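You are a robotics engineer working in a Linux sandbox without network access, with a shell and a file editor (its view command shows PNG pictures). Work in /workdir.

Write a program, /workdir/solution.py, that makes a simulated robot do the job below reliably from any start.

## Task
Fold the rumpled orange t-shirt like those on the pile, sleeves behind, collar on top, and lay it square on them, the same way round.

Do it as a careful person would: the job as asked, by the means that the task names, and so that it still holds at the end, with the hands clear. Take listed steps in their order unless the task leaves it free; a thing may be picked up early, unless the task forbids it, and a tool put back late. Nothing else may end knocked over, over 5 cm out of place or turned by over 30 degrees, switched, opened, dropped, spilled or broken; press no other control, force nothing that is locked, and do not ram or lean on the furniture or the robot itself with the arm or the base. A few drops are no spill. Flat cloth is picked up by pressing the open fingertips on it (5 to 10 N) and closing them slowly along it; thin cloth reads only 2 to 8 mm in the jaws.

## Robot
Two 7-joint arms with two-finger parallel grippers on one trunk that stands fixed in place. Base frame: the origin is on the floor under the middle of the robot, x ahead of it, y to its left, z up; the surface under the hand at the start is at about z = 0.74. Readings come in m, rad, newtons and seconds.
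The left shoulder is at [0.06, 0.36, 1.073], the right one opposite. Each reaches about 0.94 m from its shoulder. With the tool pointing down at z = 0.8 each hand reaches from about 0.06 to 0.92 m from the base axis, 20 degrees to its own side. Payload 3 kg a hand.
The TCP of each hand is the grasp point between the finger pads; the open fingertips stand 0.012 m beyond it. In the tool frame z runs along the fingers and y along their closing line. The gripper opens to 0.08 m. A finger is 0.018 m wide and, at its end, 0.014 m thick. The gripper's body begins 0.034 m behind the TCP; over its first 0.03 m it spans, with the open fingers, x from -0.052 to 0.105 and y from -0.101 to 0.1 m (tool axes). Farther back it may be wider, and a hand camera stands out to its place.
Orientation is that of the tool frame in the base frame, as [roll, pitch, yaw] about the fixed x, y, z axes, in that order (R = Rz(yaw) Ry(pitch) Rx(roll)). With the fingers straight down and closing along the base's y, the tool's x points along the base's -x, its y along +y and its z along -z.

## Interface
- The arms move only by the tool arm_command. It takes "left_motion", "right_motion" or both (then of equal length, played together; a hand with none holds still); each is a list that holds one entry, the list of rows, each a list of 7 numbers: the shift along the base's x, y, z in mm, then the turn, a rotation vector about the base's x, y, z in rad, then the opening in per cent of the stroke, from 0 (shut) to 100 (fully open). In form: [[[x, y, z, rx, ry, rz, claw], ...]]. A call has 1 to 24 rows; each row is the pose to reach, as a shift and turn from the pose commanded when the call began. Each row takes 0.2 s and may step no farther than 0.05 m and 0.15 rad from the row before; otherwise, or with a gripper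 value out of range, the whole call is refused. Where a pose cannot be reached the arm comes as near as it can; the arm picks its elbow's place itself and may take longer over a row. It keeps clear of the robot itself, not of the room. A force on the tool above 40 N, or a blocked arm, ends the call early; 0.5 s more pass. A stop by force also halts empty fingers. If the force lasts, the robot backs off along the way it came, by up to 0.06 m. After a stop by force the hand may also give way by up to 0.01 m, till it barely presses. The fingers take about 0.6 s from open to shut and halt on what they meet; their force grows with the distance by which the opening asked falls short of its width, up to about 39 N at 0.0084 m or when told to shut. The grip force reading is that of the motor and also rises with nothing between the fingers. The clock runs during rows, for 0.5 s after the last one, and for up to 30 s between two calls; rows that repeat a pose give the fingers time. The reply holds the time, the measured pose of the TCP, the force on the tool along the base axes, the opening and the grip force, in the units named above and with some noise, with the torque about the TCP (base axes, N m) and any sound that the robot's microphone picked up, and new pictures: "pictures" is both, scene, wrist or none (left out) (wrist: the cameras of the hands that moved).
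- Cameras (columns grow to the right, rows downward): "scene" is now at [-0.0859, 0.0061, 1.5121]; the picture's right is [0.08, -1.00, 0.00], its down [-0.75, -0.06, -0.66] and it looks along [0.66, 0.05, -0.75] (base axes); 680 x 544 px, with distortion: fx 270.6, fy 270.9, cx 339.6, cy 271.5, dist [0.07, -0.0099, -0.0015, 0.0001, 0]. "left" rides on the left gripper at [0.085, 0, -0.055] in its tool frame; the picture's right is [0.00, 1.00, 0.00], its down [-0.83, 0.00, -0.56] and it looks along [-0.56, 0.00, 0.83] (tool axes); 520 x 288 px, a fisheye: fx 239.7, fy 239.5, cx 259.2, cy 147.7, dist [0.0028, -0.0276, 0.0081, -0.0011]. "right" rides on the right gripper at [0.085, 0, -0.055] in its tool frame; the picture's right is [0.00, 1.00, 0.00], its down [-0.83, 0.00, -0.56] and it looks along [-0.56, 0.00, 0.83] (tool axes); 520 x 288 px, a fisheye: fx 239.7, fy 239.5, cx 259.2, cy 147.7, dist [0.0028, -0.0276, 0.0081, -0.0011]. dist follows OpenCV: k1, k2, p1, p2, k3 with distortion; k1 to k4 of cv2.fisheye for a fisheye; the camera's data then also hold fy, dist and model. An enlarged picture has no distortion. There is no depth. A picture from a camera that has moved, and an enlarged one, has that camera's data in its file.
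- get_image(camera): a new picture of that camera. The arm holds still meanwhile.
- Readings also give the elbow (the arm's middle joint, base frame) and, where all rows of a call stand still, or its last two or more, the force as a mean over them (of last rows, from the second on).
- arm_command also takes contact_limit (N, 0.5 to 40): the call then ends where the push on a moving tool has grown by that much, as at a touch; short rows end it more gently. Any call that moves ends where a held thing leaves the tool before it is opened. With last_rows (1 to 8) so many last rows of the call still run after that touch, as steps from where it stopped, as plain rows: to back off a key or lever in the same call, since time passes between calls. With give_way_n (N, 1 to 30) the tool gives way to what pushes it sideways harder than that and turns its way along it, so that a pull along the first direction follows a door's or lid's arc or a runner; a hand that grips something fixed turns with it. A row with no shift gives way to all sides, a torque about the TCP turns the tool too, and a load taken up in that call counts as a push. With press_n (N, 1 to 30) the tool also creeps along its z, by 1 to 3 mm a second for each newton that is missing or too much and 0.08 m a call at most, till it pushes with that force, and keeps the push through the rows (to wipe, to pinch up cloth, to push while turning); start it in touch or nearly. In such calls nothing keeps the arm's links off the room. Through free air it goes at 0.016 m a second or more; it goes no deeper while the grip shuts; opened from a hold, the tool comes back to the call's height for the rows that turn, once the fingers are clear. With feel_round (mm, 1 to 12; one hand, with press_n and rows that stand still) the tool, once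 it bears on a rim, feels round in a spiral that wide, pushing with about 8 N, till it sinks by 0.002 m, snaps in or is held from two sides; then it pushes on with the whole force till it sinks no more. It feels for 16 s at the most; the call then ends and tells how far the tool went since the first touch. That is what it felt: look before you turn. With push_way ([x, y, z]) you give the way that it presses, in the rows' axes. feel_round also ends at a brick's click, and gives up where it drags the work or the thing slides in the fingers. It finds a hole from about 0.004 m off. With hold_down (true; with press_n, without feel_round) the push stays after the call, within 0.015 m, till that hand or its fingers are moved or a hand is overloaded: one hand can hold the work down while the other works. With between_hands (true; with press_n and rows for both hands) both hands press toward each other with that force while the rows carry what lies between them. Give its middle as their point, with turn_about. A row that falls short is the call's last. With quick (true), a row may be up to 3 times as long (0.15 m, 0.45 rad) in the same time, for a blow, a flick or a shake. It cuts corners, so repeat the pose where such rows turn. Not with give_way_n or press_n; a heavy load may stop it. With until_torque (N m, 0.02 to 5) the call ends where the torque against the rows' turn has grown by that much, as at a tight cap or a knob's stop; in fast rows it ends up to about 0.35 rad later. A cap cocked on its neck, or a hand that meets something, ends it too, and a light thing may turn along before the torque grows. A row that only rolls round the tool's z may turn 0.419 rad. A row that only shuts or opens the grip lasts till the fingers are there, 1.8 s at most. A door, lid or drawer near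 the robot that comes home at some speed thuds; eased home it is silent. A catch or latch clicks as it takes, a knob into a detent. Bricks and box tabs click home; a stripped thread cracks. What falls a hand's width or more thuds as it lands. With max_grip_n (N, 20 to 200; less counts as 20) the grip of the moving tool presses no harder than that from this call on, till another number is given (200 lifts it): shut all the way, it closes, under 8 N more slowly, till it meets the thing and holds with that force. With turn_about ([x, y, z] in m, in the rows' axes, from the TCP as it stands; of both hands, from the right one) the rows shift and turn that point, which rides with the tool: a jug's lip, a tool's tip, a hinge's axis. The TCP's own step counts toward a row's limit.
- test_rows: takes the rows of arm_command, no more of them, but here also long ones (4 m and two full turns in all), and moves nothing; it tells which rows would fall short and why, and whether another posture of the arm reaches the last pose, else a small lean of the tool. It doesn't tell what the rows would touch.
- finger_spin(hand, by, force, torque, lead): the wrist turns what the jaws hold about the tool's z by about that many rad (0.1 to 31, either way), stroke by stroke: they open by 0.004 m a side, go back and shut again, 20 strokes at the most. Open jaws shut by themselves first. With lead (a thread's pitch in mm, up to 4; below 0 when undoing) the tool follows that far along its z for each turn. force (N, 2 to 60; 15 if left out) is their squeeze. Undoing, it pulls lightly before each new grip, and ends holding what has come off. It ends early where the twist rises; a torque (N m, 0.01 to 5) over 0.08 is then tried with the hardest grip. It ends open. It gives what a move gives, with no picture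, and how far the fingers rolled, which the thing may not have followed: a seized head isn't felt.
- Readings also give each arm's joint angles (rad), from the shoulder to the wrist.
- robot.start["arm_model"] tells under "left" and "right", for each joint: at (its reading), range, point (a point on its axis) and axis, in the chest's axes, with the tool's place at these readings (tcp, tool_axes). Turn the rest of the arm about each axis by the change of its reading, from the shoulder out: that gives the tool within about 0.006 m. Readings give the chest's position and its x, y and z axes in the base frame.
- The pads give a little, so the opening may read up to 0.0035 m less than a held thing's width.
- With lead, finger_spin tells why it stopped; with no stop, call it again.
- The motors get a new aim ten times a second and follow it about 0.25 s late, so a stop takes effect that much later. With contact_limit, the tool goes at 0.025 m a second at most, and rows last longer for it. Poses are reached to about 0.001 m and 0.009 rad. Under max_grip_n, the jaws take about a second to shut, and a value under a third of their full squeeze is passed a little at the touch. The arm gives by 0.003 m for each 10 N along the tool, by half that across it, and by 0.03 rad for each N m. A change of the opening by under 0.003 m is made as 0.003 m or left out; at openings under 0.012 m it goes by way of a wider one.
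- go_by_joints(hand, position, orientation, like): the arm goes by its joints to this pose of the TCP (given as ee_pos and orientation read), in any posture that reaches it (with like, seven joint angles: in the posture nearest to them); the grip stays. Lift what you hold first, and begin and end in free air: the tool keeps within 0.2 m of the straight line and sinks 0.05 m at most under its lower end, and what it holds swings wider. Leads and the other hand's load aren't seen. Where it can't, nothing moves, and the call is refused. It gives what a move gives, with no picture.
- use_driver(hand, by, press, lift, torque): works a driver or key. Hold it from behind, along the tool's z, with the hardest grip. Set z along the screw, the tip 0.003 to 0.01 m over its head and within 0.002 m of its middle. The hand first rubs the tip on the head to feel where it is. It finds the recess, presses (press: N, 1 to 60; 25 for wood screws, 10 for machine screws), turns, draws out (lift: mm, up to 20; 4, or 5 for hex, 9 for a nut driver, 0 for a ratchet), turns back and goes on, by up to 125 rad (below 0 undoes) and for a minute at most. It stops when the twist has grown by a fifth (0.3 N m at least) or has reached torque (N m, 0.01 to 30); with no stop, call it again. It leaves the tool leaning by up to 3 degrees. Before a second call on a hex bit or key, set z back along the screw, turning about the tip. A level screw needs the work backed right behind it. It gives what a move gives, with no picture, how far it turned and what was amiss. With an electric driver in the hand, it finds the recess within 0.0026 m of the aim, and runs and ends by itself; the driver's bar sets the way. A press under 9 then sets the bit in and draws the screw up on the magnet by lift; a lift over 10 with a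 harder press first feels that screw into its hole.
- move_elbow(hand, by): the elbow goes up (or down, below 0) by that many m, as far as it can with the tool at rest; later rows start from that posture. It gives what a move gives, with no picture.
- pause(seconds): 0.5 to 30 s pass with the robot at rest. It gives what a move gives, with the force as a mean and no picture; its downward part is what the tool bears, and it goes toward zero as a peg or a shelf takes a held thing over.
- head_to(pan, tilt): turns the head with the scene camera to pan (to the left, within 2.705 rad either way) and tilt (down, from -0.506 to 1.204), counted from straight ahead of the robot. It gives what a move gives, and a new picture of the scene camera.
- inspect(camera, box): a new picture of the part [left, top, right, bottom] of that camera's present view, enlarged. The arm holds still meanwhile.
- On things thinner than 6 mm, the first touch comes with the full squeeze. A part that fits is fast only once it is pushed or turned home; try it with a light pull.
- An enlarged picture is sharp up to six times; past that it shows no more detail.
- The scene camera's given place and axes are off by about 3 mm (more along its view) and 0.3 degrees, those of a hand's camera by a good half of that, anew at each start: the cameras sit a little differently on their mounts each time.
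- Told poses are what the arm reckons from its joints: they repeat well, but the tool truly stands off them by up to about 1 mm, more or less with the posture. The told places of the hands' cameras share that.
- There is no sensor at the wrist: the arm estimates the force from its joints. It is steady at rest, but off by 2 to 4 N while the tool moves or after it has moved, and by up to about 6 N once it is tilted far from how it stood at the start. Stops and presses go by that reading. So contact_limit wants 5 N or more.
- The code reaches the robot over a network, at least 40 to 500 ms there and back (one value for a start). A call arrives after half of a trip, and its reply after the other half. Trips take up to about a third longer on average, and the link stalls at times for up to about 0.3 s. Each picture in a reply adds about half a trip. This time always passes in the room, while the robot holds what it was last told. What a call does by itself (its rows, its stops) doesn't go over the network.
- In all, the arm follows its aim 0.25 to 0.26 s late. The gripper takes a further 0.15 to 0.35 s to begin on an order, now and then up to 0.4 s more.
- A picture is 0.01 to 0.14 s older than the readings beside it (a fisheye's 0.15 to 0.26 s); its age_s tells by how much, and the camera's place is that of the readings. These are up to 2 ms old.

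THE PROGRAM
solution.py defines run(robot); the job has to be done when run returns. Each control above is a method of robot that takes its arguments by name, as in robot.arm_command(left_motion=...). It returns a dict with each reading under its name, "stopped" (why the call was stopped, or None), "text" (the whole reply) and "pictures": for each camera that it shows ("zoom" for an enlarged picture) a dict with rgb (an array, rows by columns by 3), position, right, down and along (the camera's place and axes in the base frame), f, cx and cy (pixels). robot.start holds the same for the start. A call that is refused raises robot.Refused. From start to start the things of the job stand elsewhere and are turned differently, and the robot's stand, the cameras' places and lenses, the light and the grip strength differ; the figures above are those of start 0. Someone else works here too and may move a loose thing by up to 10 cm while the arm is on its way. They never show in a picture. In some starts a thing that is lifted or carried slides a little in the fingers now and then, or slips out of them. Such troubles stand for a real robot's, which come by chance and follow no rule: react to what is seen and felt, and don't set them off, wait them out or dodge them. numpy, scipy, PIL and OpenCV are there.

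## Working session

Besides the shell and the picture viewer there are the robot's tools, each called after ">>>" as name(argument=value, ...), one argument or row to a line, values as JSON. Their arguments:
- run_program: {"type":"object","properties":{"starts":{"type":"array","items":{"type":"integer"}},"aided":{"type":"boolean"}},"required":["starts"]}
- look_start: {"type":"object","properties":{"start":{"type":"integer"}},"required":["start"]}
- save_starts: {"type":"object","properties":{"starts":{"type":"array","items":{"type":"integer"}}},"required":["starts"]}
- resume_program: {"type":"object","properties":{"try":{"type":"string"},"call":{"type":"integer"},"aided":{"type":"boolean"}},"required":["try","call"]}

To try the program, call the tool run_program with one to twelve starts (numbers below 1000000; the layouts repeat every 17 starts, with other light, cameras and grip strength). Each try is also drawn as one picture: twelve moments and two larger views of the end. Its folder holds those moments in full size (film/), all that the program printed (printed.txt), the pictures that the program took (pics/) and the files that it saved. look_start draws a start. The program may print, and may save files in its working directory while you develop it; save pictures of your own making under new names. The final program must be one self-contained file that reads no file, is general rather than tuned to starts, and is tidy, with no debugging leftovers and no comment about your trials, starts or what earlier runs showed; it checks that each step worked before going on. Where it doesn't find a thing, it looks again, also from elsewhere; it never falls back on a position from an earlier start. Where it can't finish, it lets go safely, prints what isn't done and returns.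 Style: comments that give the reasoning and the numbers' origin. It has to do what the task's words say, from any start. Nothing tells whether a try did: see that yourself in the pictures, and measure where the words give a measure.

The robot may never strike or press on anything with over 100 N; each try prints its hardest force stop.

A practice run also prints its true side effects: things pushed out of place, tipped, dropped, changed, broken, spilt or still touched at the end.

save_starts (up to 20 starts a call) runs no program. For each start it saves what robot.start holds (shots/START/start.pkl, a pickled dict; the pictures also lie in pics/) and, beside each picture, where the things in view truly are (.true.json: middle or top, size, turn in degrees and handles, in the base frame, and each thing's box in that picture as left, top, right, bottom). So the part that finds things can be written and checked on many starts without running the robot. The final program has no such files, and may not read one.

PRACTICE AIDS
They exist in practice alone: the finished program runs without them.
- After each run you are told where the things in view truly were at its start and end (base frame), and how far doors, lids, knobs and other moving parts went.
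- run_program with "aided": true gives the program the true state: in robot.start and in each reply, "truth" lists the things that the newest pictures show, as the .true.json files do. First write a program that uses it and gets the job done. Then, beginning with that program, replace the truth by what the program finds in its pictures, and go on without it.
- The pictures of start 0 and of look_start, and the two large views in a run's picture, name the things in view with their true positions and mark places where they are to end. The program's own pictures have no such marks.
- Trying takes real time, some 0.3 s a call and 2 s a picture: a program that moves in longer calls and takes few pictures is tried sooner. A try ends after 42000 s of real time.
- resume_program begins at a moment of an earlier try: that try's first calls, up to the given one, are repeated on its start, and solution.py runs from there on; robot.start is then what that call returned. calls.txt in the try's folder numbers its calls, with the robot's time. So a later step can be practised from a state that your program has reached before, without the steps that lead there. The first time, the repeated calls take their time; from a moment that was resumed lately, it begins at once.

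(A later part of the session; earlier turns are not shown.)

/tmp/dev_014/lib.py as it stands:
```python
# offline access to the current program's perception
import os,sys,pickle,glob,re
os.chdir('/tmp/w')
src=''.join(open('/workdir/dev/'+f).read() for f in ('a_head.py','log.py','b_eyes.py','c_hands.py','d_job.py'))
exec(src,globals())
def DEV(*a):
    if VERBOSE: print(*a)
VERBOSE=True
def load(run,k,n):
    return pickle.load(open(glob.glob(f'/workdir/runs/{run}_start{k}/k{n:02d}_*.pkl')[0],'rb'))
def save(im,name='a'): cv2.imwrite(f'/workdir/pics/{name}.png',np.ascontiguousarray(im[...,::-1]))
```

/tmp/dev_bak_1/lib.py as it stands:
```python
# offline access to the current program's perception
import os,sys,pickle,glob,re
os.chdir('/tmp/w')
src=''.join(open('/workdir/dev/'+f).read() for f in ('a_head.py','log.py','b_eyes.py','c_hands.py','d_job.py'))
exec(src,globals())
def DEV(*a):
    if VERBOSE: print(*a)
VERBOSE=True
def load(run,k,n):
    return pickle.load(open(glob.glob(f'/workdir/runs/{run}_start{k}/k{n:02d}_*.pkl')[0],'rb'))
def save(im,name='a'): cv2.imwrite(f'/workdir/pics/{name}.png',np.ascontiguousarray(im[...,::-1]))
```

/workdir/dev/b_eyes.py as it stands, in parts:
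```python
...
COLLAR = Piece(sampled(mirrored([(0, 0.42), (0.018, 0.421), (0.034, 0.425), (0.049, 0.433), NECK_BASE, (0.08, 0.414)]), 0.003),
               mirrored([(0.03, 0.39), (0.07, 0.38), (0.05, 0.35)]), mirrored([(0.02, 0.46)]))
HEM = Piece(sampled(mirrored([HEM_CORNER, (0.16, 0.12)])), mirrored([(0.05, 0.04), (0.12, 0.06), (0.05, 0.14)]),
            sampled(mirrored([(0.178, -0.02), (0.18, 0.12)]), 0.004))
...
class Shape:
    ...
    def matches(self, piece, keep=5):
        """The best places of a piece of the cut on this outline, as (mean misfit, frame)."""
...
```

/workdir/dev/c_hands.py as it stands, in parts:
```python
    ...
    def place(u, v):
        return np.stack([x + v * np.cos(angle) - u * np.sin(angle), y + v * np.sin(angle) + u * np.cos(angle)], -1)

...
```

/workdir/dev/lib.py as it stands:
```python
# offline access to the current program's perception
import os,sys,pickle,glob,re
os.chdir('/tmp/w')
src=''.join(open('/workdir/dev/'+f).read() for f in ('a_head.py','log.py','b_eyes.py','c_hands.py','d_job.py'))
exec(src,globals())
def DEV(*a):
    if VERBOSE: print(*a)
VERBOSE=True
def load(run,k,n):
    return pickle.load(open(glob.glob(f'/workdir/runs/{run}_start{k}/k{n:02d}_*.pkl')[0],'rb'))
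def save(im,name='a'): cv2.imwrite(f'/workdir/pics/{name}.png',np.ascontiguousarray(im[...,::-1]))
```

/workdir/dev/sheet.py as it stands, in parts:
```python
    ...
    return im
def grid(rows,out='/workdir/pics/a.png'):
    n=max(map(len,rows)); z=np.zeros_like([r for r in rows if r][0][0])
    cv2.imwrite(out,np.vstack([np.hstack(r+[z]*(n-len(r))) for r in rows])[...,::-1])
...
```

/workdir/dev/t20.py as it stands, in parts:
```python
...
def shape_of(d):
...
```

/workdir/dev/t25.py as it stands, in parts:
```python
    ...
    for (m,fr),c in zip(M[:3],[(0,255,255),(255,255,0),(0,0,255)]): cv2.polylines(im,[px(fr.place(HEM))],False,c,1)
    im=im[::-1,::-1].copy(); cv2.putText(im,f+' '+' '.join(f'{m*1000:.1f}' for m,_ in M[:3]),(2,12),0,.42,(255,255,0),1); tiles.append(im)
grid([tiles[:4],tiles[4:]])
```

```bash
cd /workdir; for s in 99 95; do echo == $s; grep -E "^(HOLD|MISHAP|FLAT|   flat|   hem|   sleeve|   keep|RESTART|FAULT|NOT DONE|   !!)" runs/038_start$s/full.txt | cut -c1-110 | head -150; done
```

```text
== 99
   !! stopped in row 19 (left hand): the force on the tool changed by as much as was asked; the commanded pose
   keep 1 folded [([0.458, -0.356], -115.0, 0), ([0.456, -0.347], -117.0, 0)]
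   keep 2 look [([0.458, -0.356], -115.0, 0), ([0.456, -0.347], -117.0, 0)]
   hem 19.8
HOLD rope 0  
   keep 3 tip [([0.458, -0.356], -115.0, 0), ([0.456, -0.347], -117.0, 0)]
   keep 4 look [([0.458, -0.356], -115.0, 0), ([0.456, -0.347], -117.0, 0)]
   sleeve 4.7
   hem 17.0
HOLD ends -0.14  
   !! stopped in row 6 (right hand): the force on the tool changed by as much as was asked; the commanded pose
   keep 5 look [([0.458, -0.356], -115.0, 0), ([0.456, -0.347], -117.0, 0)]
   sleeve 1.3
   hem 13.8
HOLD sleeves 0.59  sleeve
   !! stopped in row 5 (right hand): the force on the tool changed by as much as was asked; the commanded pose
   keep 6 look [([0.458, -0.356], -115.0, 0), ([0.456, -0.347], -117.0, 0)]
   flat 3.1 2.6 [-0.077  0.3    0.037]
   flat 3.1 2.9 [0.176 0.289 0.171]
   flat 3.1 3.0 [-0.166  0.071 -1.543]
   flat 3.1 3.0 [-0.022 -0.011  3.111]
   flat 3.1 3.8 [-0.084 -0.012 -3.139]
   sleeve 4.4
   hem 3.1
HOLD hem 0.11  
   keep 7 look [([0.458, -0.356], -115.0, 0), ([0.456, -0.347], -117.0, 0)]
   sleeve 5.1
   hem 4.5
HOLD hem 0.02  
   keep 8 look [([0.458, -0.356], -115.0, 0), ([0.456, -0.347], -117.0, 0)]
   sleeve 4.4
   hem 4.0
HOLD hem 0.01  
   keep 9 look [([0.458, -0.356], -115.0, 0), ([0.456, -0.347], -117.0, 0)]
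   sleeve 5.9
   hem 3.4
HOLD rope 0  
   keep 10 tip [([0.458, -0.356], -115.0, 0), ([0.456, -0.347], -117.0, 0)]
   keep 11 look [([0.458, -0.356], -115.0, 0), ([0.456, -0.347], -117.0, 0)]
   sleeve 5.0
   hem 12.2
HOLD ends -0.03  
   !! stopped in row 7 (left hand): the force on the tool changed by as much as was asked; the commanded pose 
   keep 12 look [([0.458, -0.356], -115.0, 0), ([0.456, -0.347], -117.0, 0)]
   sleeve 1.4
   hem 15.3
HOLD sleeves -0.59  sleeve
   !! stopped in row 4 (left hand): the force on the tool changed by as much as was asked; the commanded pose 
   keep 13 look [([0.458, -0.356], -115.0, 0), ([0.456, -0.347], -117.0, 0)]
   flat 1.9 2.7 [-0.158  0.273 -0.348]
   flat 1.9 2.9 [ 0.061  0.307 -0.121]
   flat 1.9 3.1 [ 0.144  0.313 -0.024]
   flat 1.9 3.4 [-0.168  0.069 -1.644]
   flat 1.9 3.5 [ 0.025 -0.013 -3.132]
   sleeve 4.4
   hem 1.9
HOLD hem -0.17  
   keep 14 look [([0.458, -0.356], -115.0, 0), ([0.456, -0.347], -117.0, 0)]
   flat 2.1 1.0 [-0.008  0.436 -0.033]
FLAT 278.2
   keep 15 look [([0.458, -0.356], -115.0, 0), ([0.456, -0.347], -117.0, 0)]
   keep 16 look [([0.458, -0.356], -115.0, 0), ([0.456, -0.347], -117.0, 0)]
   keep 17 look [([0.458, -0.356], -115.0, 0), ([0.456, -0.347], -117.0, 0)]
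   keep 18 look [([0.458, -0.356], -115.0, 0), ([0.456, -0.347], -117.0, 0)]
   keep 19 folded [([0.458, -0.356], -115.0, 0), ([0.456, -0.347], -117.0, 0)]
   keep 20 folded [([0.48, -0.267], -95.0, 0), ([0.477, -0.27], -97.0, 0)]
   keep 21 look [([0.48, -0.267], -95.0, 0), ([0.477, -0.27], -97.0, 0)]
FAULT a side of the strip has swung open
RESTART a side of the strip has swung open
   keep 22 look [([0.48, -0.267], -95.0, 0), ([0.477, -0.27], -97.0, 0)]
   keep 23 folded [([0.453, -0.358], -117.0, 0), ([0.45, -0.352], -118.0, 0)]
   sleeve 2.4
   hem 14.6
HOLD ends -0.2  sleeve
   !! stopped in row 5 (left hand): the force on the tool changed by as much as was asked; the commanded pose 
   keep 24 look [([0.453, -0.358], -117.0, 0), ([0.45, -0.352], -118.0, 0)]
   sleeve 4.8
   hem 7.3
HOLD sleeves 0.61  
   !! stopped in row 4 (right hand): the force on the tool changed by as much as was asked; the commanded pose
   keep 25 look [([0.453, -0.358], -117.0, 0), ([0.45, -0.352], -118.0, 0)]
   sleeve 1.7
   hem 4.2
HOLD sleeves -0.82  sleeve
   !! stopped in row 6 (left hand): the force on the tool changed by as much as was asked; the commanded pose 
   keep 26 look [([0.453, -0.358], -117.0, 0), ([0.45, -0.352], -118.0, 0)]
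   sleeve 3.3
   hem 12.3
HOLD rope 0  
   keep 27 tip [([0.453, -0.358], -117.0, 0), ([0.45, -0.352], -118.0, 0)]
   keep 28 look [([0.453, -0.358], -117.0, 0), ([0.45, -0.352], -118.0, 0)]
   sleeve 3.5
   hem 14.2
HOLD rope 0  
   keep 29 tip [([0.453, -0.358], -117.0, 0), ([0.45, -0.352], -118.0, 0)]
   keep 30 look [([0.453, -0.358], -117.0, 0), ([0.45, -0.352], -118.0, 0)]
   sleeve 4.8
   hem 10.8
HOLD ends -0.27  
   !! stopped in row 5 (right hand): the force on the tool changed by as much as was asked; the commanded pose
   keep 31 look [([0.453, -0.358], -117.0, 0), ([0.45, -0.352], -118.0, 0)]
   sleeve 2.0
   hem 13.7
HOLD sleeves -0.57  sleeve
   !! stopped in row 7 (left hand): the force on the tool changed by as much as was asked; the commanded pose 
NOT DONE the shirt could not be spread out
== 95
   !! stopped in row 20 (left hand): the force on the tool changed by as much as was asked; the commanded pose
   keep 1 folded [([0.588, -0.36], -113.0, 0), ([0.587, -0.351], -116.0, 0)]
   keep 2 look [([0.588, -0.36], -113.0, 0), ([0.587, -0.351], -116.0, 0)]
   hem 21.1
HOLD rope 0  
   keep 3 tip [([0.588, -0.36], -113.0, 0), ([0.587, -0.351], -116.0, 0)]
   keep 4 look [([0.588, -0.36], -113.0, 0), ([0.587, -0.351], -116.0, 0)]
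   sleeve 2.4
   hem 16.8
HOLD ends 0.05  sleeve
   !! stopped in row 5 (left hand): the force on the tool changed by as much as was asked; the commanded pose 
   keep 5 look [([0.588, -0.36], -113.0, 0), ([0.587, -0.351], -116.0, 0)]
   flat 1.4 2.4 [0.144 0.306 0.019]
   flat 1.4 2.7 [-0.144  0.317  0.075]
   flat 1.4 3.2 [-0.089 -0.012 -3.07 ]
   flat 1.4 3.5 [ 0.03  -0.013  3.104]
   flat 1.4 3.6 [-0.166  0.122 -1.484]
   sleeve 5.0
   hem 1.4
HOLD hem -0.05  
   keep 6 look [([0.588, -0.36], -113.0, 0), ([0.587, -0.351], -116.0, 0)]
   flat 1.4 1.3 [-0.003  0.442  0.06 ]
FLAT 114.1
   keep 7 look [([0.588, -0.36], -113.0, 0), ([0.587, -0.351], -116.0, 0)]
   keep 8 look [([0.588, -0.36], -113.0, 0), ([0.587, -0.351], -116.0, 0)]
   keep 9 look [([0.588, -0.36], -113.0, 0), ([0.587, -0.351], -116.0, 0)]
   keep 10 look [([0.588, -0.36], -113.0, 0), ([0.587, -0.351], -116.0, 0)]
   keep 11 folded [([0.588, -0.36], -113.0, 0), ([0.587, -0.351], -116.0, 0)]
   keep 12 folded [([0.598, -0.229], -75.0, 0), ([0.597, -0.225], -76.0, 0)]
   keep 13 look [([0.598, -0.229], -75.0, 0), ([0.597, -0.225], -76.0, 0)]
   keep 14 look [([0.598, -0.229], -75.0, 0), ([0.597, -0.225], -76.0, 0)]
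   keep 15 raw [([0.598, -0.229], -75.0, 0), ([0.597, -0.225], -76.0, 0)]
RESTART forced
   keep 16 look [([0.598, -0.229], -75.0, 0), ([0.597, -0.225], -76.0, 0)]
   sleeve 4.5
HOLD rope 0  
   keep 17 tip [([0.598, -0.229], -75.0, 0), ([0.597, -0.225], -76.0, 0)]
   keep 18 look [([0.598, -0.229], -75.0, 0), ([0.597, -0.225], -76.0, 0)]
   keep 19 folded [([0.59, -0.361], -114.0, 0), ([0.587, -0.356], -116.0, 0)]
   sleeve 4.3
   hem 11.2
HOLD ends -0.05  
   !! stopped in row 5 (right hand): the force on the tool changed by as much as was asked; the commanded pose
   keep 20 look [([0.59, -0.361], -114.0, 0), ([0.587, -0.356], -116.0, 0)]
   sleeve 4.9
   hem 18.1
HOLD sleeves -0.41  
   !! stopped in row 4 (left hand): the force on the tool changed by as much as was asked; the commanded pose 
   keep 21 look [([0.59, -0.361], -114.0, 0), ([0.587, -0.356], -116.0, 0)]
   sleeve 4.8
   hem 6.1
HOLD rope 0  
   keep 22 tip [([0.59, -0.361], -114.0, 0), ([0.587, -0.356], -116.0, 0)]
   keep 23 look [([0.59, -0.361], -114.0, 0), ([0.587, -0.356], -116.0, 0)]
   sleeve 4.3
   hem 9.3
HOLD rope 0  
   keep 24 tip [([0.59, -0.361], -114.0, 0), ([0.587, -0.356], -116.0, 0)]
   keep 25 look [([0.59, -0.361], -114.0, 0), ([0.587, -0.356], -116.0, 0)]
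   sleeve 4.5
   hem 16.1
HOLD ends -0.18  
   !! stopped in row 8 (right hand): the force on the tool changed by as much as was asked; the commanded pose
   keep 26 look [([0.59, -0.361], -114.0, 0), ([0.587, -0.356], -116.0, 0)]
   sleeve 2.5
   hem 12.8
HOLD rope 0  sleeve
MISHAP the cloth isn't in the jaws
   keep 27 look [([0.59, -0.361], -114.0, 0), ([0.587, -0.356], -116.0, 0)]
   sleeve 3.2
   hem 16.7
HOLD rope 0  
   !! None | left hand out of reach, approached as far as the arm can: row 2 (row 2: the arm would meet the ot
MISHAP a hand fell short of its place
   keep 28 look [([0.59, -0.361], -114.0, 0), ([0.587, -0.356], -116.0, 0)]
   sleeve 3.2
   hem 16.8
HOLD rope 0  
   keep 29 tip [([0.59, -0.361], -114.0, 0), ([0.587, -0.356], -116.0, 0)]
   keep 30 look [([0.59, -0.361], -114.0, 0), ([0.587, -0.356], -116.0, 0)]
   sleeve 4.0
   hem 10.2
HOLD ends 0.07  
   !! stopped in row 6 (left hand): the force on the tool changed by as much as was asked; the commanded pose 
   keep 31 look [([0.59, -0.361], -114.0, 0), ([0.587, -0.356], -116.0, 0)]
   sleeve 2.0
   hem 13.2
HOLD sleeves -0.91  sleeve
   !! stopped in row 7 (left hand): the force on the tool changed by as much as was asked; the commanded pose 
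   keep 32 look [([0.59, -0.361], -114.0, 0), ([0.587, -0.356], -116.0, 0)]
   flat 1.2 2.9 [0.156 0.32  0.067]
   flat 1.2 3.1 [-0.146  0.315 -0.018]
   flat 1.2 3.3 [-0.059  0.319 -0.056]
   flat 1.2 3.3 [-0.082 -0.012 -3.116]
   flat 1.2 3.4 [ 0.031 -0.012  3.141]
   sleeve 3.9
   hem 1.2
HOLD hem -0.03  
   keep 33 look [([0.59, -0.361], -114.0, 0), ([0.587, -0.356], -116.0, 0)]
   flat 1.8 2.5 [-0.105  0.423 -0.439]
   flat 1.8 2.5 [0.082 0.422 0.411]
   flat 1.8 3.3 [-0.072 -0.012  3.141]
   flat 1.8 3.3 [-0.17   0.084 -1.595]
   flat 1.8 3.7 [ 0.037 -0.012 -3.129]
   sleeve 4.8
   hem 1.8
HOLD hem 0.03  
   keep 34 look [([0.59, -0.361], -114.0, 0), ([0.587, -0.356], -116.0, 0)]
   flat 1.5 2.4 [-0.104  0.423 -0.441]
   flat 1.5 2.6 [0.084 0.422 0.408]
   flat 1.5 3.3 [-0.171  0.084 -1.594]
   flat 1.5 3.5 [ 0.039 -0.013  3.138]
   flat 1.5 3.6 [-0.026 -0.013 -3.136]
   sleeve 5.0
   hem 1.5
HOLD hem 0.02  
NOT DONE the shirt could not be spread out
```

```bash
cd /workdir/dev; cat t14.py; cat ds.py; cat t17.py; cat t20.py; cat t23.py; cat t24.py
```

```text
import sys; sys.path.insert(0,'/workdir/dev')
from t7 import *
import re,os
run=sys.argv[1]; rows=[]; N=150
for k in sys.argv[2:]:
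    dd=f'/workdir/runs/{run}_start{k}'; s=open(dd+'/full.txt').read(); L=s[(0 if 'ALL' in os.environ else max(0,s.find('RESTART'))):].split('\n'); row=[]; look=None
    for l in L:
        m=re.match(r'\s+keep (\d+) look',l)
        if m: look=f'{dd}/k{int(m[1]):02d}_look.pkl'
        if l.startswith(('HOLD','FLAT')):
            im=cv2.resize(top(look,0.7/N,0.7),(N,N)); cv2.putText(im,l[:14],(3,34),0,0.5,(255,255,255),1); row.append(im)
    rows+=[row[i:i+13] for i in range(0,len(row),13)]
grid(rows)
# dataset of looks on which a hold was chosen
import sys; sys.path.insert(0,'/workdir/dev')
import glob,re,pickle,os
def looks(first=21):
    out=[]
    for f in sorted(glob.glob('/workdir/runs/0*_start*/full.txt')):
        dd=os.path.dirname(f); run,k=re.match(r'.*/(\d+)_start(\d+)',dd).groups()
        if int(run)<first: continue
        look=None; prev='start'
        for l in open(f):
            m=re.match(r'\s+keep (\d+) look',l)
            if m: look=f'{dd}/k{int(m[1]):02d}_look.pkl'
            if l.startswith(('HOLD','FLAT')) and look:
                kind=l.split()[1] if l.startswith('HOLD') else 'FLAT'
                if os.path.exists(look): out.append(dict(f=look,run=run,k=k,prev=prev,kind=kind))
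                prev=kind; look=None
            if l.startswith('MISHAP'): prev+='!'
            if l.startswith('RESTART'): prev='restart'
    return out
if __name__=='__main__':
    from collections import Counter
    L=looks(); print(len(L)); print(sorted(Counter((d['prev'],d['kind']) for d in L).items()))
import sys; sys.path.insert(0,'/workdir/dev')
from t7 import *
from ds import looks
L=[d for d in looks() if eval(sys.argv[1])]; N=150; tiles=[]
for d in L:
    im=cv2.resize(top(d['f'],0.7/N,0.7),(N,N)); cv2.putText(im,d['run'][1:]+' '+d['prev']+'>'+d['kind'],(3,28),0,0.4,(255,255,255),1); tiles.append(im)
grid([tiles[i:i+12] for i in range(0,len(tiles),12)])
# cache shapes of all looks
import sys; sys.path.insert(0,'/workdir/dev')
from lib import *
import lib
from ds import looks
def shape_of(d):
    p=pickle.load(open(d['f'],'rb'))
    plan=Plan(p['cam'],0.743,p['lo'],np.array(p['hi'])+1e-4)
    w=True
    if p.get('pile'):
        xy,yaw,_=p['pile'][0]; c=Frame(np.array(xy),math.radians(yaw+90)).place(mirrored([(1,1),(1,-1)])*[.105,.122])
        eye=p['cam']['position']; cast=eye[:2]+(c-eye[:2])*(eye[2]-.743)/(eye[2]-.777); w=~plan.inside(np.vstack([c,cast]))
    return plan.shapes(w)[0],p
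from t20 import *
lib.VERBOSE=False
L=[d for d in looks() if d['prev'] not in('start',)]
R=[]
for d in L:
    s,p=shape_of(d)
    if not p.get('truth'): continue
    T=np.array(p['truth']['own_corners'])[:,:2]
    sl=[(m,sg,np.linalg.norm(T[2:]-f.place(SLEEVE_TIP*[sg,1]),axis=1).min(),dist(s.tip(-sg*normal(way(f.angle))).xy,f.place(SLEEVE_TIP*[sg,1]))) for sg in(1,-1) for m,f in s.matches(Piece(*(q*[sg,1] for q in SLEEVE)),3)]
    hm=[(m,max(np.linalg.norm(T[:2]-f.place(HEM_CORNER*[sg,1]),axis=1).min() for sg in(1,-1)),f.angle) for m,f in s.matches(HEM)]
    R.append((d,sl,hm,s.flat_frame() is not None))
pickle.dump(R,open('/tmp/w/R.pkl','wb'))
import pickle,numpy as np
R=pickle.load(open('/tmp/w/R.pkl','rb'))
print(len(R), 'flat', sum(r[3] for r in R if r[0]['kind']=='FLAT'), sum(r[0]['kind']=='FLAT' for r in R))
R=[r[:3] for r in R if r[0]['kind']!='FLAT']
for th in(.003,.0036,.0042,.005,.006,.007):
    t=f=0; 
    for d,sl,hm in R:
        c=[h for h in hm if h[0]<th]
        if c: t+=c[0][1]<.06; f+=c[0][1]>=.06
    print('hem',th,t,f)
print([(d['run'],d['f'][-20:-9],d['prev'],round(c[0][0]*1000,1),round(float(c[0][1]),3)) for d,sl,hm in R for c in [[h for h in hm if h[0]<.006]] if c and c[0][1]>=.06])
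print([(d['run'],d['f'][-20:-9],d['prev'],d['kind'],round(c[0][0]*1000,1),round(float(c[0][1]),3)) for d,sl,hm in R for c in [[h for h in hm if h[0]<.008]] if c and c[0][1]<.06 and c[0][0]>.0038])
for th in(.002,.0024,.0027,.003,.0033,.0036,.0042,.005):
    t=f=0
    for d,sl,hm in R:
        if d['kind']=='hem' or d['prev']=='rope': continue
        c=sorted([s for s in sl if s[0]<th],key=lambda s:s[0])
        if c: t+=c[0][2]<.05; f+=c[0][2]>=.05
    print('sleeve',th,t,f,sum(d['kind']!='hem' and d['prev']!='rope' for d,_,_ in R))
```

```bash
cd /workdir/dev; cat t7.py; cat > t27.py <<'E'
# show outlines + fitted templates for given look files
import sys; sys.path.insert(0,'/workdir/dev')
from t20 import *
tiles=[]
for f in sys.argv[1:]:
    s,p=shape_of({'f':'/workdir/runs/'+f+'_look.pkl'})
    im=s.plan.rgb.copy()
    def pts(xy,c):
        for q in xy:
            i,j=((q-s.plan.low)/s.plan.cell).round().astype(int); cv2.circle(im,(int(j),int(i)),1,c,-1)
    m,fr=s.matches(HEM)[0]; pts(fr.place(HEM.line),(0,0,255))
    for n,c in s.matches(COLLAR)[:3]: pts(c.place(COLLAR.line),(0,255,0))
    im=im[::-1,::-1].copy(); im=cv2.resize(im,None,fx=1.4,fy=1.4)
    cv2.putText(im,f+f' {m*1000:.1f}',(3,20),0,0.5,(255,255,255),1)
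    t=np.zeros((560,640,3),np.uint8); h,w=min(560,im.shape[0]),min(640,im.shape[1]); t[:h,:w]=im[:h,:w]; tiles.append(t)
while len(tiles)%3: tiles.append(tiles[0]*0)
cv2.imwrite('/workdir/pics/a.png',np.vstack([np.hstack(tiles[i:i+3]) for i in range(0,len(tiles),3)])[...,::-1])
E
python3 t27.py 038_start99/k07 038_start99/k08 038_start99/k09 038_start95/k33 038_start95/k34 038_start99/k14
```

```text
# top views of ends in the pile's frame, with a high-pass version
import sys; sys.path.insert(0,'/workdir/dev')
from sheet import *
def upright(cam,frame,z,cell=0.001,half=0.135):
    g=np.arange(half,-half,-cell); uv=np.stack(np.meshgrid(g,g),-1)
    xy=frame.place(uv); p=project(cam,np.dstack([xy,np.full(xy.shape[:2],z)])).astype(np.float32)
    return cv2.remap(cam['rgb'],p[...,0],p[...,1],cv2.INTER_CUBIC)
def load(f):
    d=pickle.load(open(f,'rb')); xy,yaw,_=d['pile'][0]; return d,Frame(np.array(xy),math.radians(yaw+90))
if __name__=='__main__':
    tiles=[]
    for r in sys.argv[1:]:
      for dd in sorted(glob.glob(f'/workdir/runs/{r}*')):
        fs=sorted(glob.glob(dd+'/k*_folded.pkl'))
        if 'laid' not in open(dd+'/full.txt').read(): continue
        d,fr=load(fs[-1]); im=upright(d['cams'][0],fr,0.80)
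        L=np.log(im[...,0].astype(np.float32)+10); hp=cv2.GaussianBlur(L,(0,0),2)-cv2.GaussianBlur(L,(0,0),8)
        hp=np.repeat(np.clip(128+hp*900,0,255).astype(np.uint8)[...,None],3,2)
        t=d['truth']; n=fr.own(np.array(t['neck'][:2]))
        cv2.putText(im,dd.split('/')[-1].replace('_start',' ')+f" n{n[0]*1000:.0f},{n[1]*1000:.0f} z{t['top_z']}",(3,14),0,0.45,(255,255,0),1)
        tiles+=[im,hp]
    grid([tiles[i:i+6] for i in range(0,len(tiles),6)])
```

View /workdir/pics/a.png

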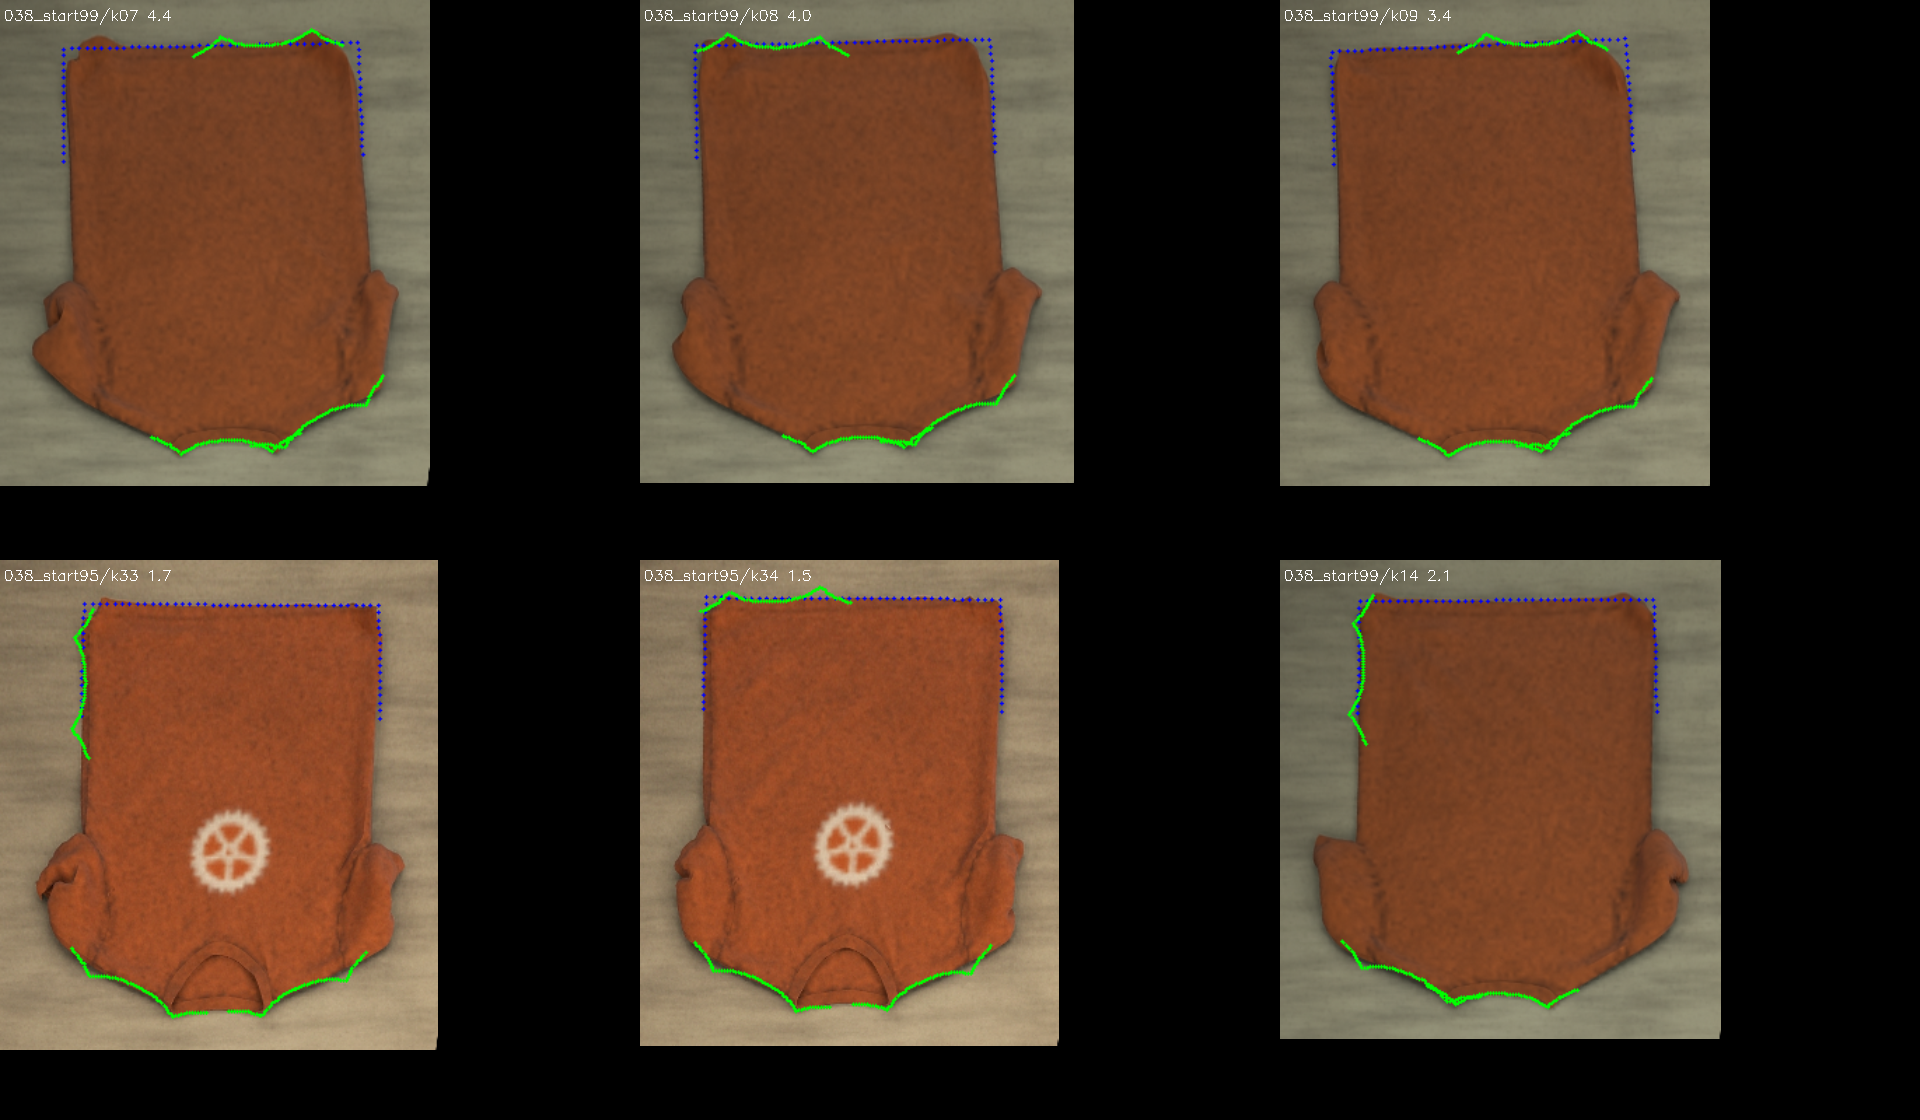

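```bash
cd /workdir; grep -n "keep 3[0-3]" runs/038_start90/full.txt | cut -c1-60; awk '/keep 31/,/keep 33/' runs/038_start90/full.txt | cut -c1-330 | head -70; ls runs/038_start90/pics | tail -30; ls runs/038_start90/film
```

```text
421:   keep 30 look [([0.588, -0.512], -114.0, 0), ([0.585, 
446:   keep 31 look [([0.588, -0.512], -114.0, 0), ([0.585, 
468:   keep 32 look [([0.588, -0.512], -114.0, 0), ([0.585, 
480:   keep 33 look [([0.588, -0.512], -114.0, 0), ([0.585, 
   keep 31 look [([0.588, -0.512], -114.0, 0), ([0.585, -0.507], -116.0, 0)]
   sleeve 4.4
   hem 8.4
HOLD sleeves 0.57  
[6949s t=491.8] 13 rows   | l [0.5955, 0.0666, 0.7644] err=0 yaw=-1.43 lean=0.00 F=[0.2, 2.1, 0.2] gap=0.0358 g=0.0 q=[0.1, 0.7, 0.4, 1.9, -0.5, 0.6, -0.6] | r [0.4352, -0.1866, 0.7639] err=1 yaw=-0.01 lean=0.00 F=[-0.2, 0.6, 0.0] gap=0.0365 g=0.1 q=[0.3, 0.4, 0.1, 2.6, -0.2, 0.1, 0.6]
      T [[0.467, 0.207, 0.742], [0.506, 0.151, 0.744], [0.469, -0.084, 0.741], [0.588, -0.002, 0.751]] [0.417, -0.129, 0.755] 0.41 0.782
[6975s t=493.4] 4 rows {'press_n': 8, 'push_way': [0, 0, -1]}  | l [0.5959, 0.0667, 0.7545] err=10 yaw=-1.44 lean=0.00 F=[-1.1, 1.6, 7.1] gap=0.0358 g=0.4 q=[0.1, 0.8, 0.4, 1.9, -0.5, 0.6, -0.6] | r [0.4357, -0.1867, 0.7565] err=7 yaw=-0.02 lean=0.01 F=[-0.2, 0.0, 7.3] gap=0.0363 g=0.2 q=[0.3, 0.4, 0.1, 2.6, -0.2, 0.1, 0.6]
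      T [[0.467, 0.207, 0.742], [0.506, 0.151, 0.744], [0.469, -0.084, 0.741], [0.588, -0.002, 0.751]] [0.418, -0.13, 0.755] 0.41 0.781
   thickness {'left': 2.4, 'right': 4.4} {'left': 0.02, 'right': 0.01}
[7035s t=495.6] 8 rows   | l [0.5879, 0.0649, 0.7546] err=1 yaw=-1.44 lean=0.00 F=[1.8, 1.6, 6.7] gap=0.0024 g=22.6 q=[0.1, 0.8, 0.4, 1.9, -0.5, 0.5, -0.6] | r [0.4363, -0.1777, 0.7569] err=1 yaw=-0.02 lean=0.01 F=[0.0, 0.6, 6.0] gap=0.0035 g=32.6 q=[0.4, 0.4, 0.1, 2.6, -0.2, 0.1, 0.6]
      T [[0.471, 0.205, 0.742], [0.513, 0.15, 0.744], [0.474, -0.085, 0.741], [0.595, -0.007, 0.75]] [0.421, -0.132, 0.756] 0.41 0.781
[7099s t=497.8] 3 rows   | l [0.5871, 0.0656, 0.8707] err=4 yaw=-1.44 lean=0.00 F=[-0.2, 1.1, -1.7] gap=0.0024 g=22.1 q=[0.0, 0.5, 0.5, 2.0, -0.4, 0.7, -0.7] | r [0.4354, -0.1778, 0.874] err=3 yaw=-0.02 lean=0.00 F=[2.0, 1.8, 0.0] gap=0.0035 g=33.1 q=[0.3, 0.0, 0.2, 2.7, 0.0, 0.5, 0.5]
      T [[0.494, 0.178, 0.743], [0.533, 0.128, 0.777], [0.482, -0.081, 0.787], [0.595, -0.008, 0.817]] [0.425, -0.129, 0.851] 0.34 0.894
[7168s t=500.3] 8 rows   | l [0.5977, 0.1938, 1.1729] err=1 yaw=-0.86 lean=0.00 F=[-0.3, 1.1, -0.9] gap=0.0024 g=22.8 q=[-0.2, 0.0, 0.5, 1.8, 0.0, 1.3, -0.6] | r [0.5984, -0.0928, 1.1726] err=1 yaw=0.55 lean=0.00 F=[0.3, 1.0, 0.2] gap=0.0035 g=33.7 q=[0.3, 0.1, 0.2, 1.7, -0.0, 1.4, -0.1]
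      T [[0.579, 0.227, 0.972], [0.571, 0.205, 1.054], [0.593, 0.013, 1.084], [0.637, 0.137, 1.118]] [0.562, -0.059, 1.147] 0.18 1.192
[7249s t=503.0] 14 rows {'contact_limit': 6} NOT DONE | l [0.5975, 0.2302, 1.172] err=100 yaw=-0.86 lean=0.00 F=[-0.7, -2.4, -0.3] gap=0.0024 g=23.0 q=[-0.2, -0.0, 0.5, 1.8, 0.0, 1.3, -0.6] | r [0.5973, -0.1288, 1.1719] err=101 yaw=0.55 lean=0.00 F=[0.1, 3.7, 0.3] gap=0.0038 g=33.1 q=[0.3, 0.1, 0.2, 1.7, -0.0, 1.3, -0.1]
   !! stopped in row 5 (left hand): the force on the tool changed by as much as was asked; the commanded pose now lies on the row's line, as far along as the tool got | stopped in row 5 (left hand): the force on the tool changed by as much as was asked; the commanded pose now lies on the row's line, as far along as the tool got
      T [[0.576, 0.19, 0.977], [0.576, 0.197, 1.066], [0.566, -0.006, 1.09], [0.617, 0.122, 1.126]] [0.566, -0.08, 1.173] 0.19 1.192
[7378s t=507.3] 18 rows   | l [0.437, 0.2234, 0.7642] err=1 yaw=-0.86 lean=0.00 F=[-0.2, -2.2, -1.0] gap=0.0024 g=22.1 q=[0.1, 0.4, 0.2, 2.7, -0.5, 0.1, -0.2] | r [0.4374, -0.1248, 0.7642] err=1 yaw=0.55 lean=0.00 F=[0.8, 6.2, 1.8] gap=0.0035 g=33.2 q=[0.4, 0.4, 0.1, 2.5, -0.2, 0.2, 0.1]
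      T [[0.601, 0.186, 0.757], [0.512, 0.191, 0.742], [0.475, 0.001, 0.741], [0.47, 0.121, 0.76]] [0.404, -0.081, 0.767] 0.31 0.787
[7502s t=512.7] 20 rows   | l [0.5508, 0.3656, 1.0997] err=1 yaw=-0.50 lean=0.00 F=[-0.6, 1.0, -0.9] gap=0.0344 g=0.2 q=[-0.3, -0.2, 0.3, 2.2, 0.1, 1.1, -0.6] | r [0.5514, -0.3788, 1.1007] err=2 yaw=0.50 lean=0.00 F=[1.0, 2.5, -0.8] gap=0.0347 g=0.0 q=[0.1, -0.2, -0.1, 2.2, -0.0, 1.1, -0.5]
      T [[0.583, -0.312, 0.758], [0.513, -0.353, 0.75], [0.566, -0.407, 0.936], [0.549, -0.295, 0.834]] [0.52, -0.37, 1.051] 0.1 1.115
   keep 32 look [([0.588, -0.512], -114.0, 0), ([0.585, -0.507], -116.0, 0)]
   flat 2.3 1.3 [-0.119 -0.021 -0.031]
   flat 2.3 2.2 [-0.229 -0.051 -0.466]
   flat 2.3 3.1 [-0.565 -0.289 -0.421]
   flat 2.3 3.3 [-0.31  -0.091 -0.431]
   flat 2.3 3.5 [-0.4   -0.322  2.677]
   sleeve 1.9
   hem 2.3
HOLD rope 0  sleeve
MISHAP the cloth's tip is out of reach
[7596s t=518.1] 11 rows   | l [0.5505, 0.3668, 1.1006] err=1 yaw=-0.50 lean=0.00 F=[-0.8, 0.8, -0.5] gap=0.0365 g=0.1 q=[-0.3, -0.2, 0.3, 2.2, 0.1, 1.1, -0.6] | r [0.5503, -0.3799, 1.0997] err=1 yaw=0.50 lean=0.00 F=[-0.9, 2.8, -2.3] gap=0.0357 g=0.2 q=[0.1, -0.2, -0.1, 2.2, -0.0, 1.1, -0.5]
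      T [[0.585, -0.322, 0.757], [0.543, -0.32, 0.751], [0.563, -0.412, 0.932], [0.548, -0.287, 0.834]] [0.521, -0.368, 1.049] 0.1 1.113
   keep 33 look [([0.588, -0.512], -114.0, 0), ([0.585, -0.507], -116.0, 0)]
254_scene.json
254_scene.png
255_zoom.json
255_zoom.png
264_scene.json
264_scene.png
265_zoom.json
265_zoom.png
267_scene.json
267_scene.png
268_zoom.json
268_zoom.png
270_scene.json
270_scene.png
271_zoom.json
271_zoom.png
280_scene.json
280_scene.png
281_zoom.json
281_zoom.png
283_right.json
283_right.png
292_scene.json
292_scene.png
293_zoom.json
293_zoom.png
295_scene.json
295_scene.png
296_zoom.json
296_zoom.png
00_0s.png
01_39s.png
02_76s.png
03_120s.png
04_161s.png
05_238s.png
06_321s.png
07_395s.png
08_458s.png
09_513s.png
10_551s.png
11_600s.png
```

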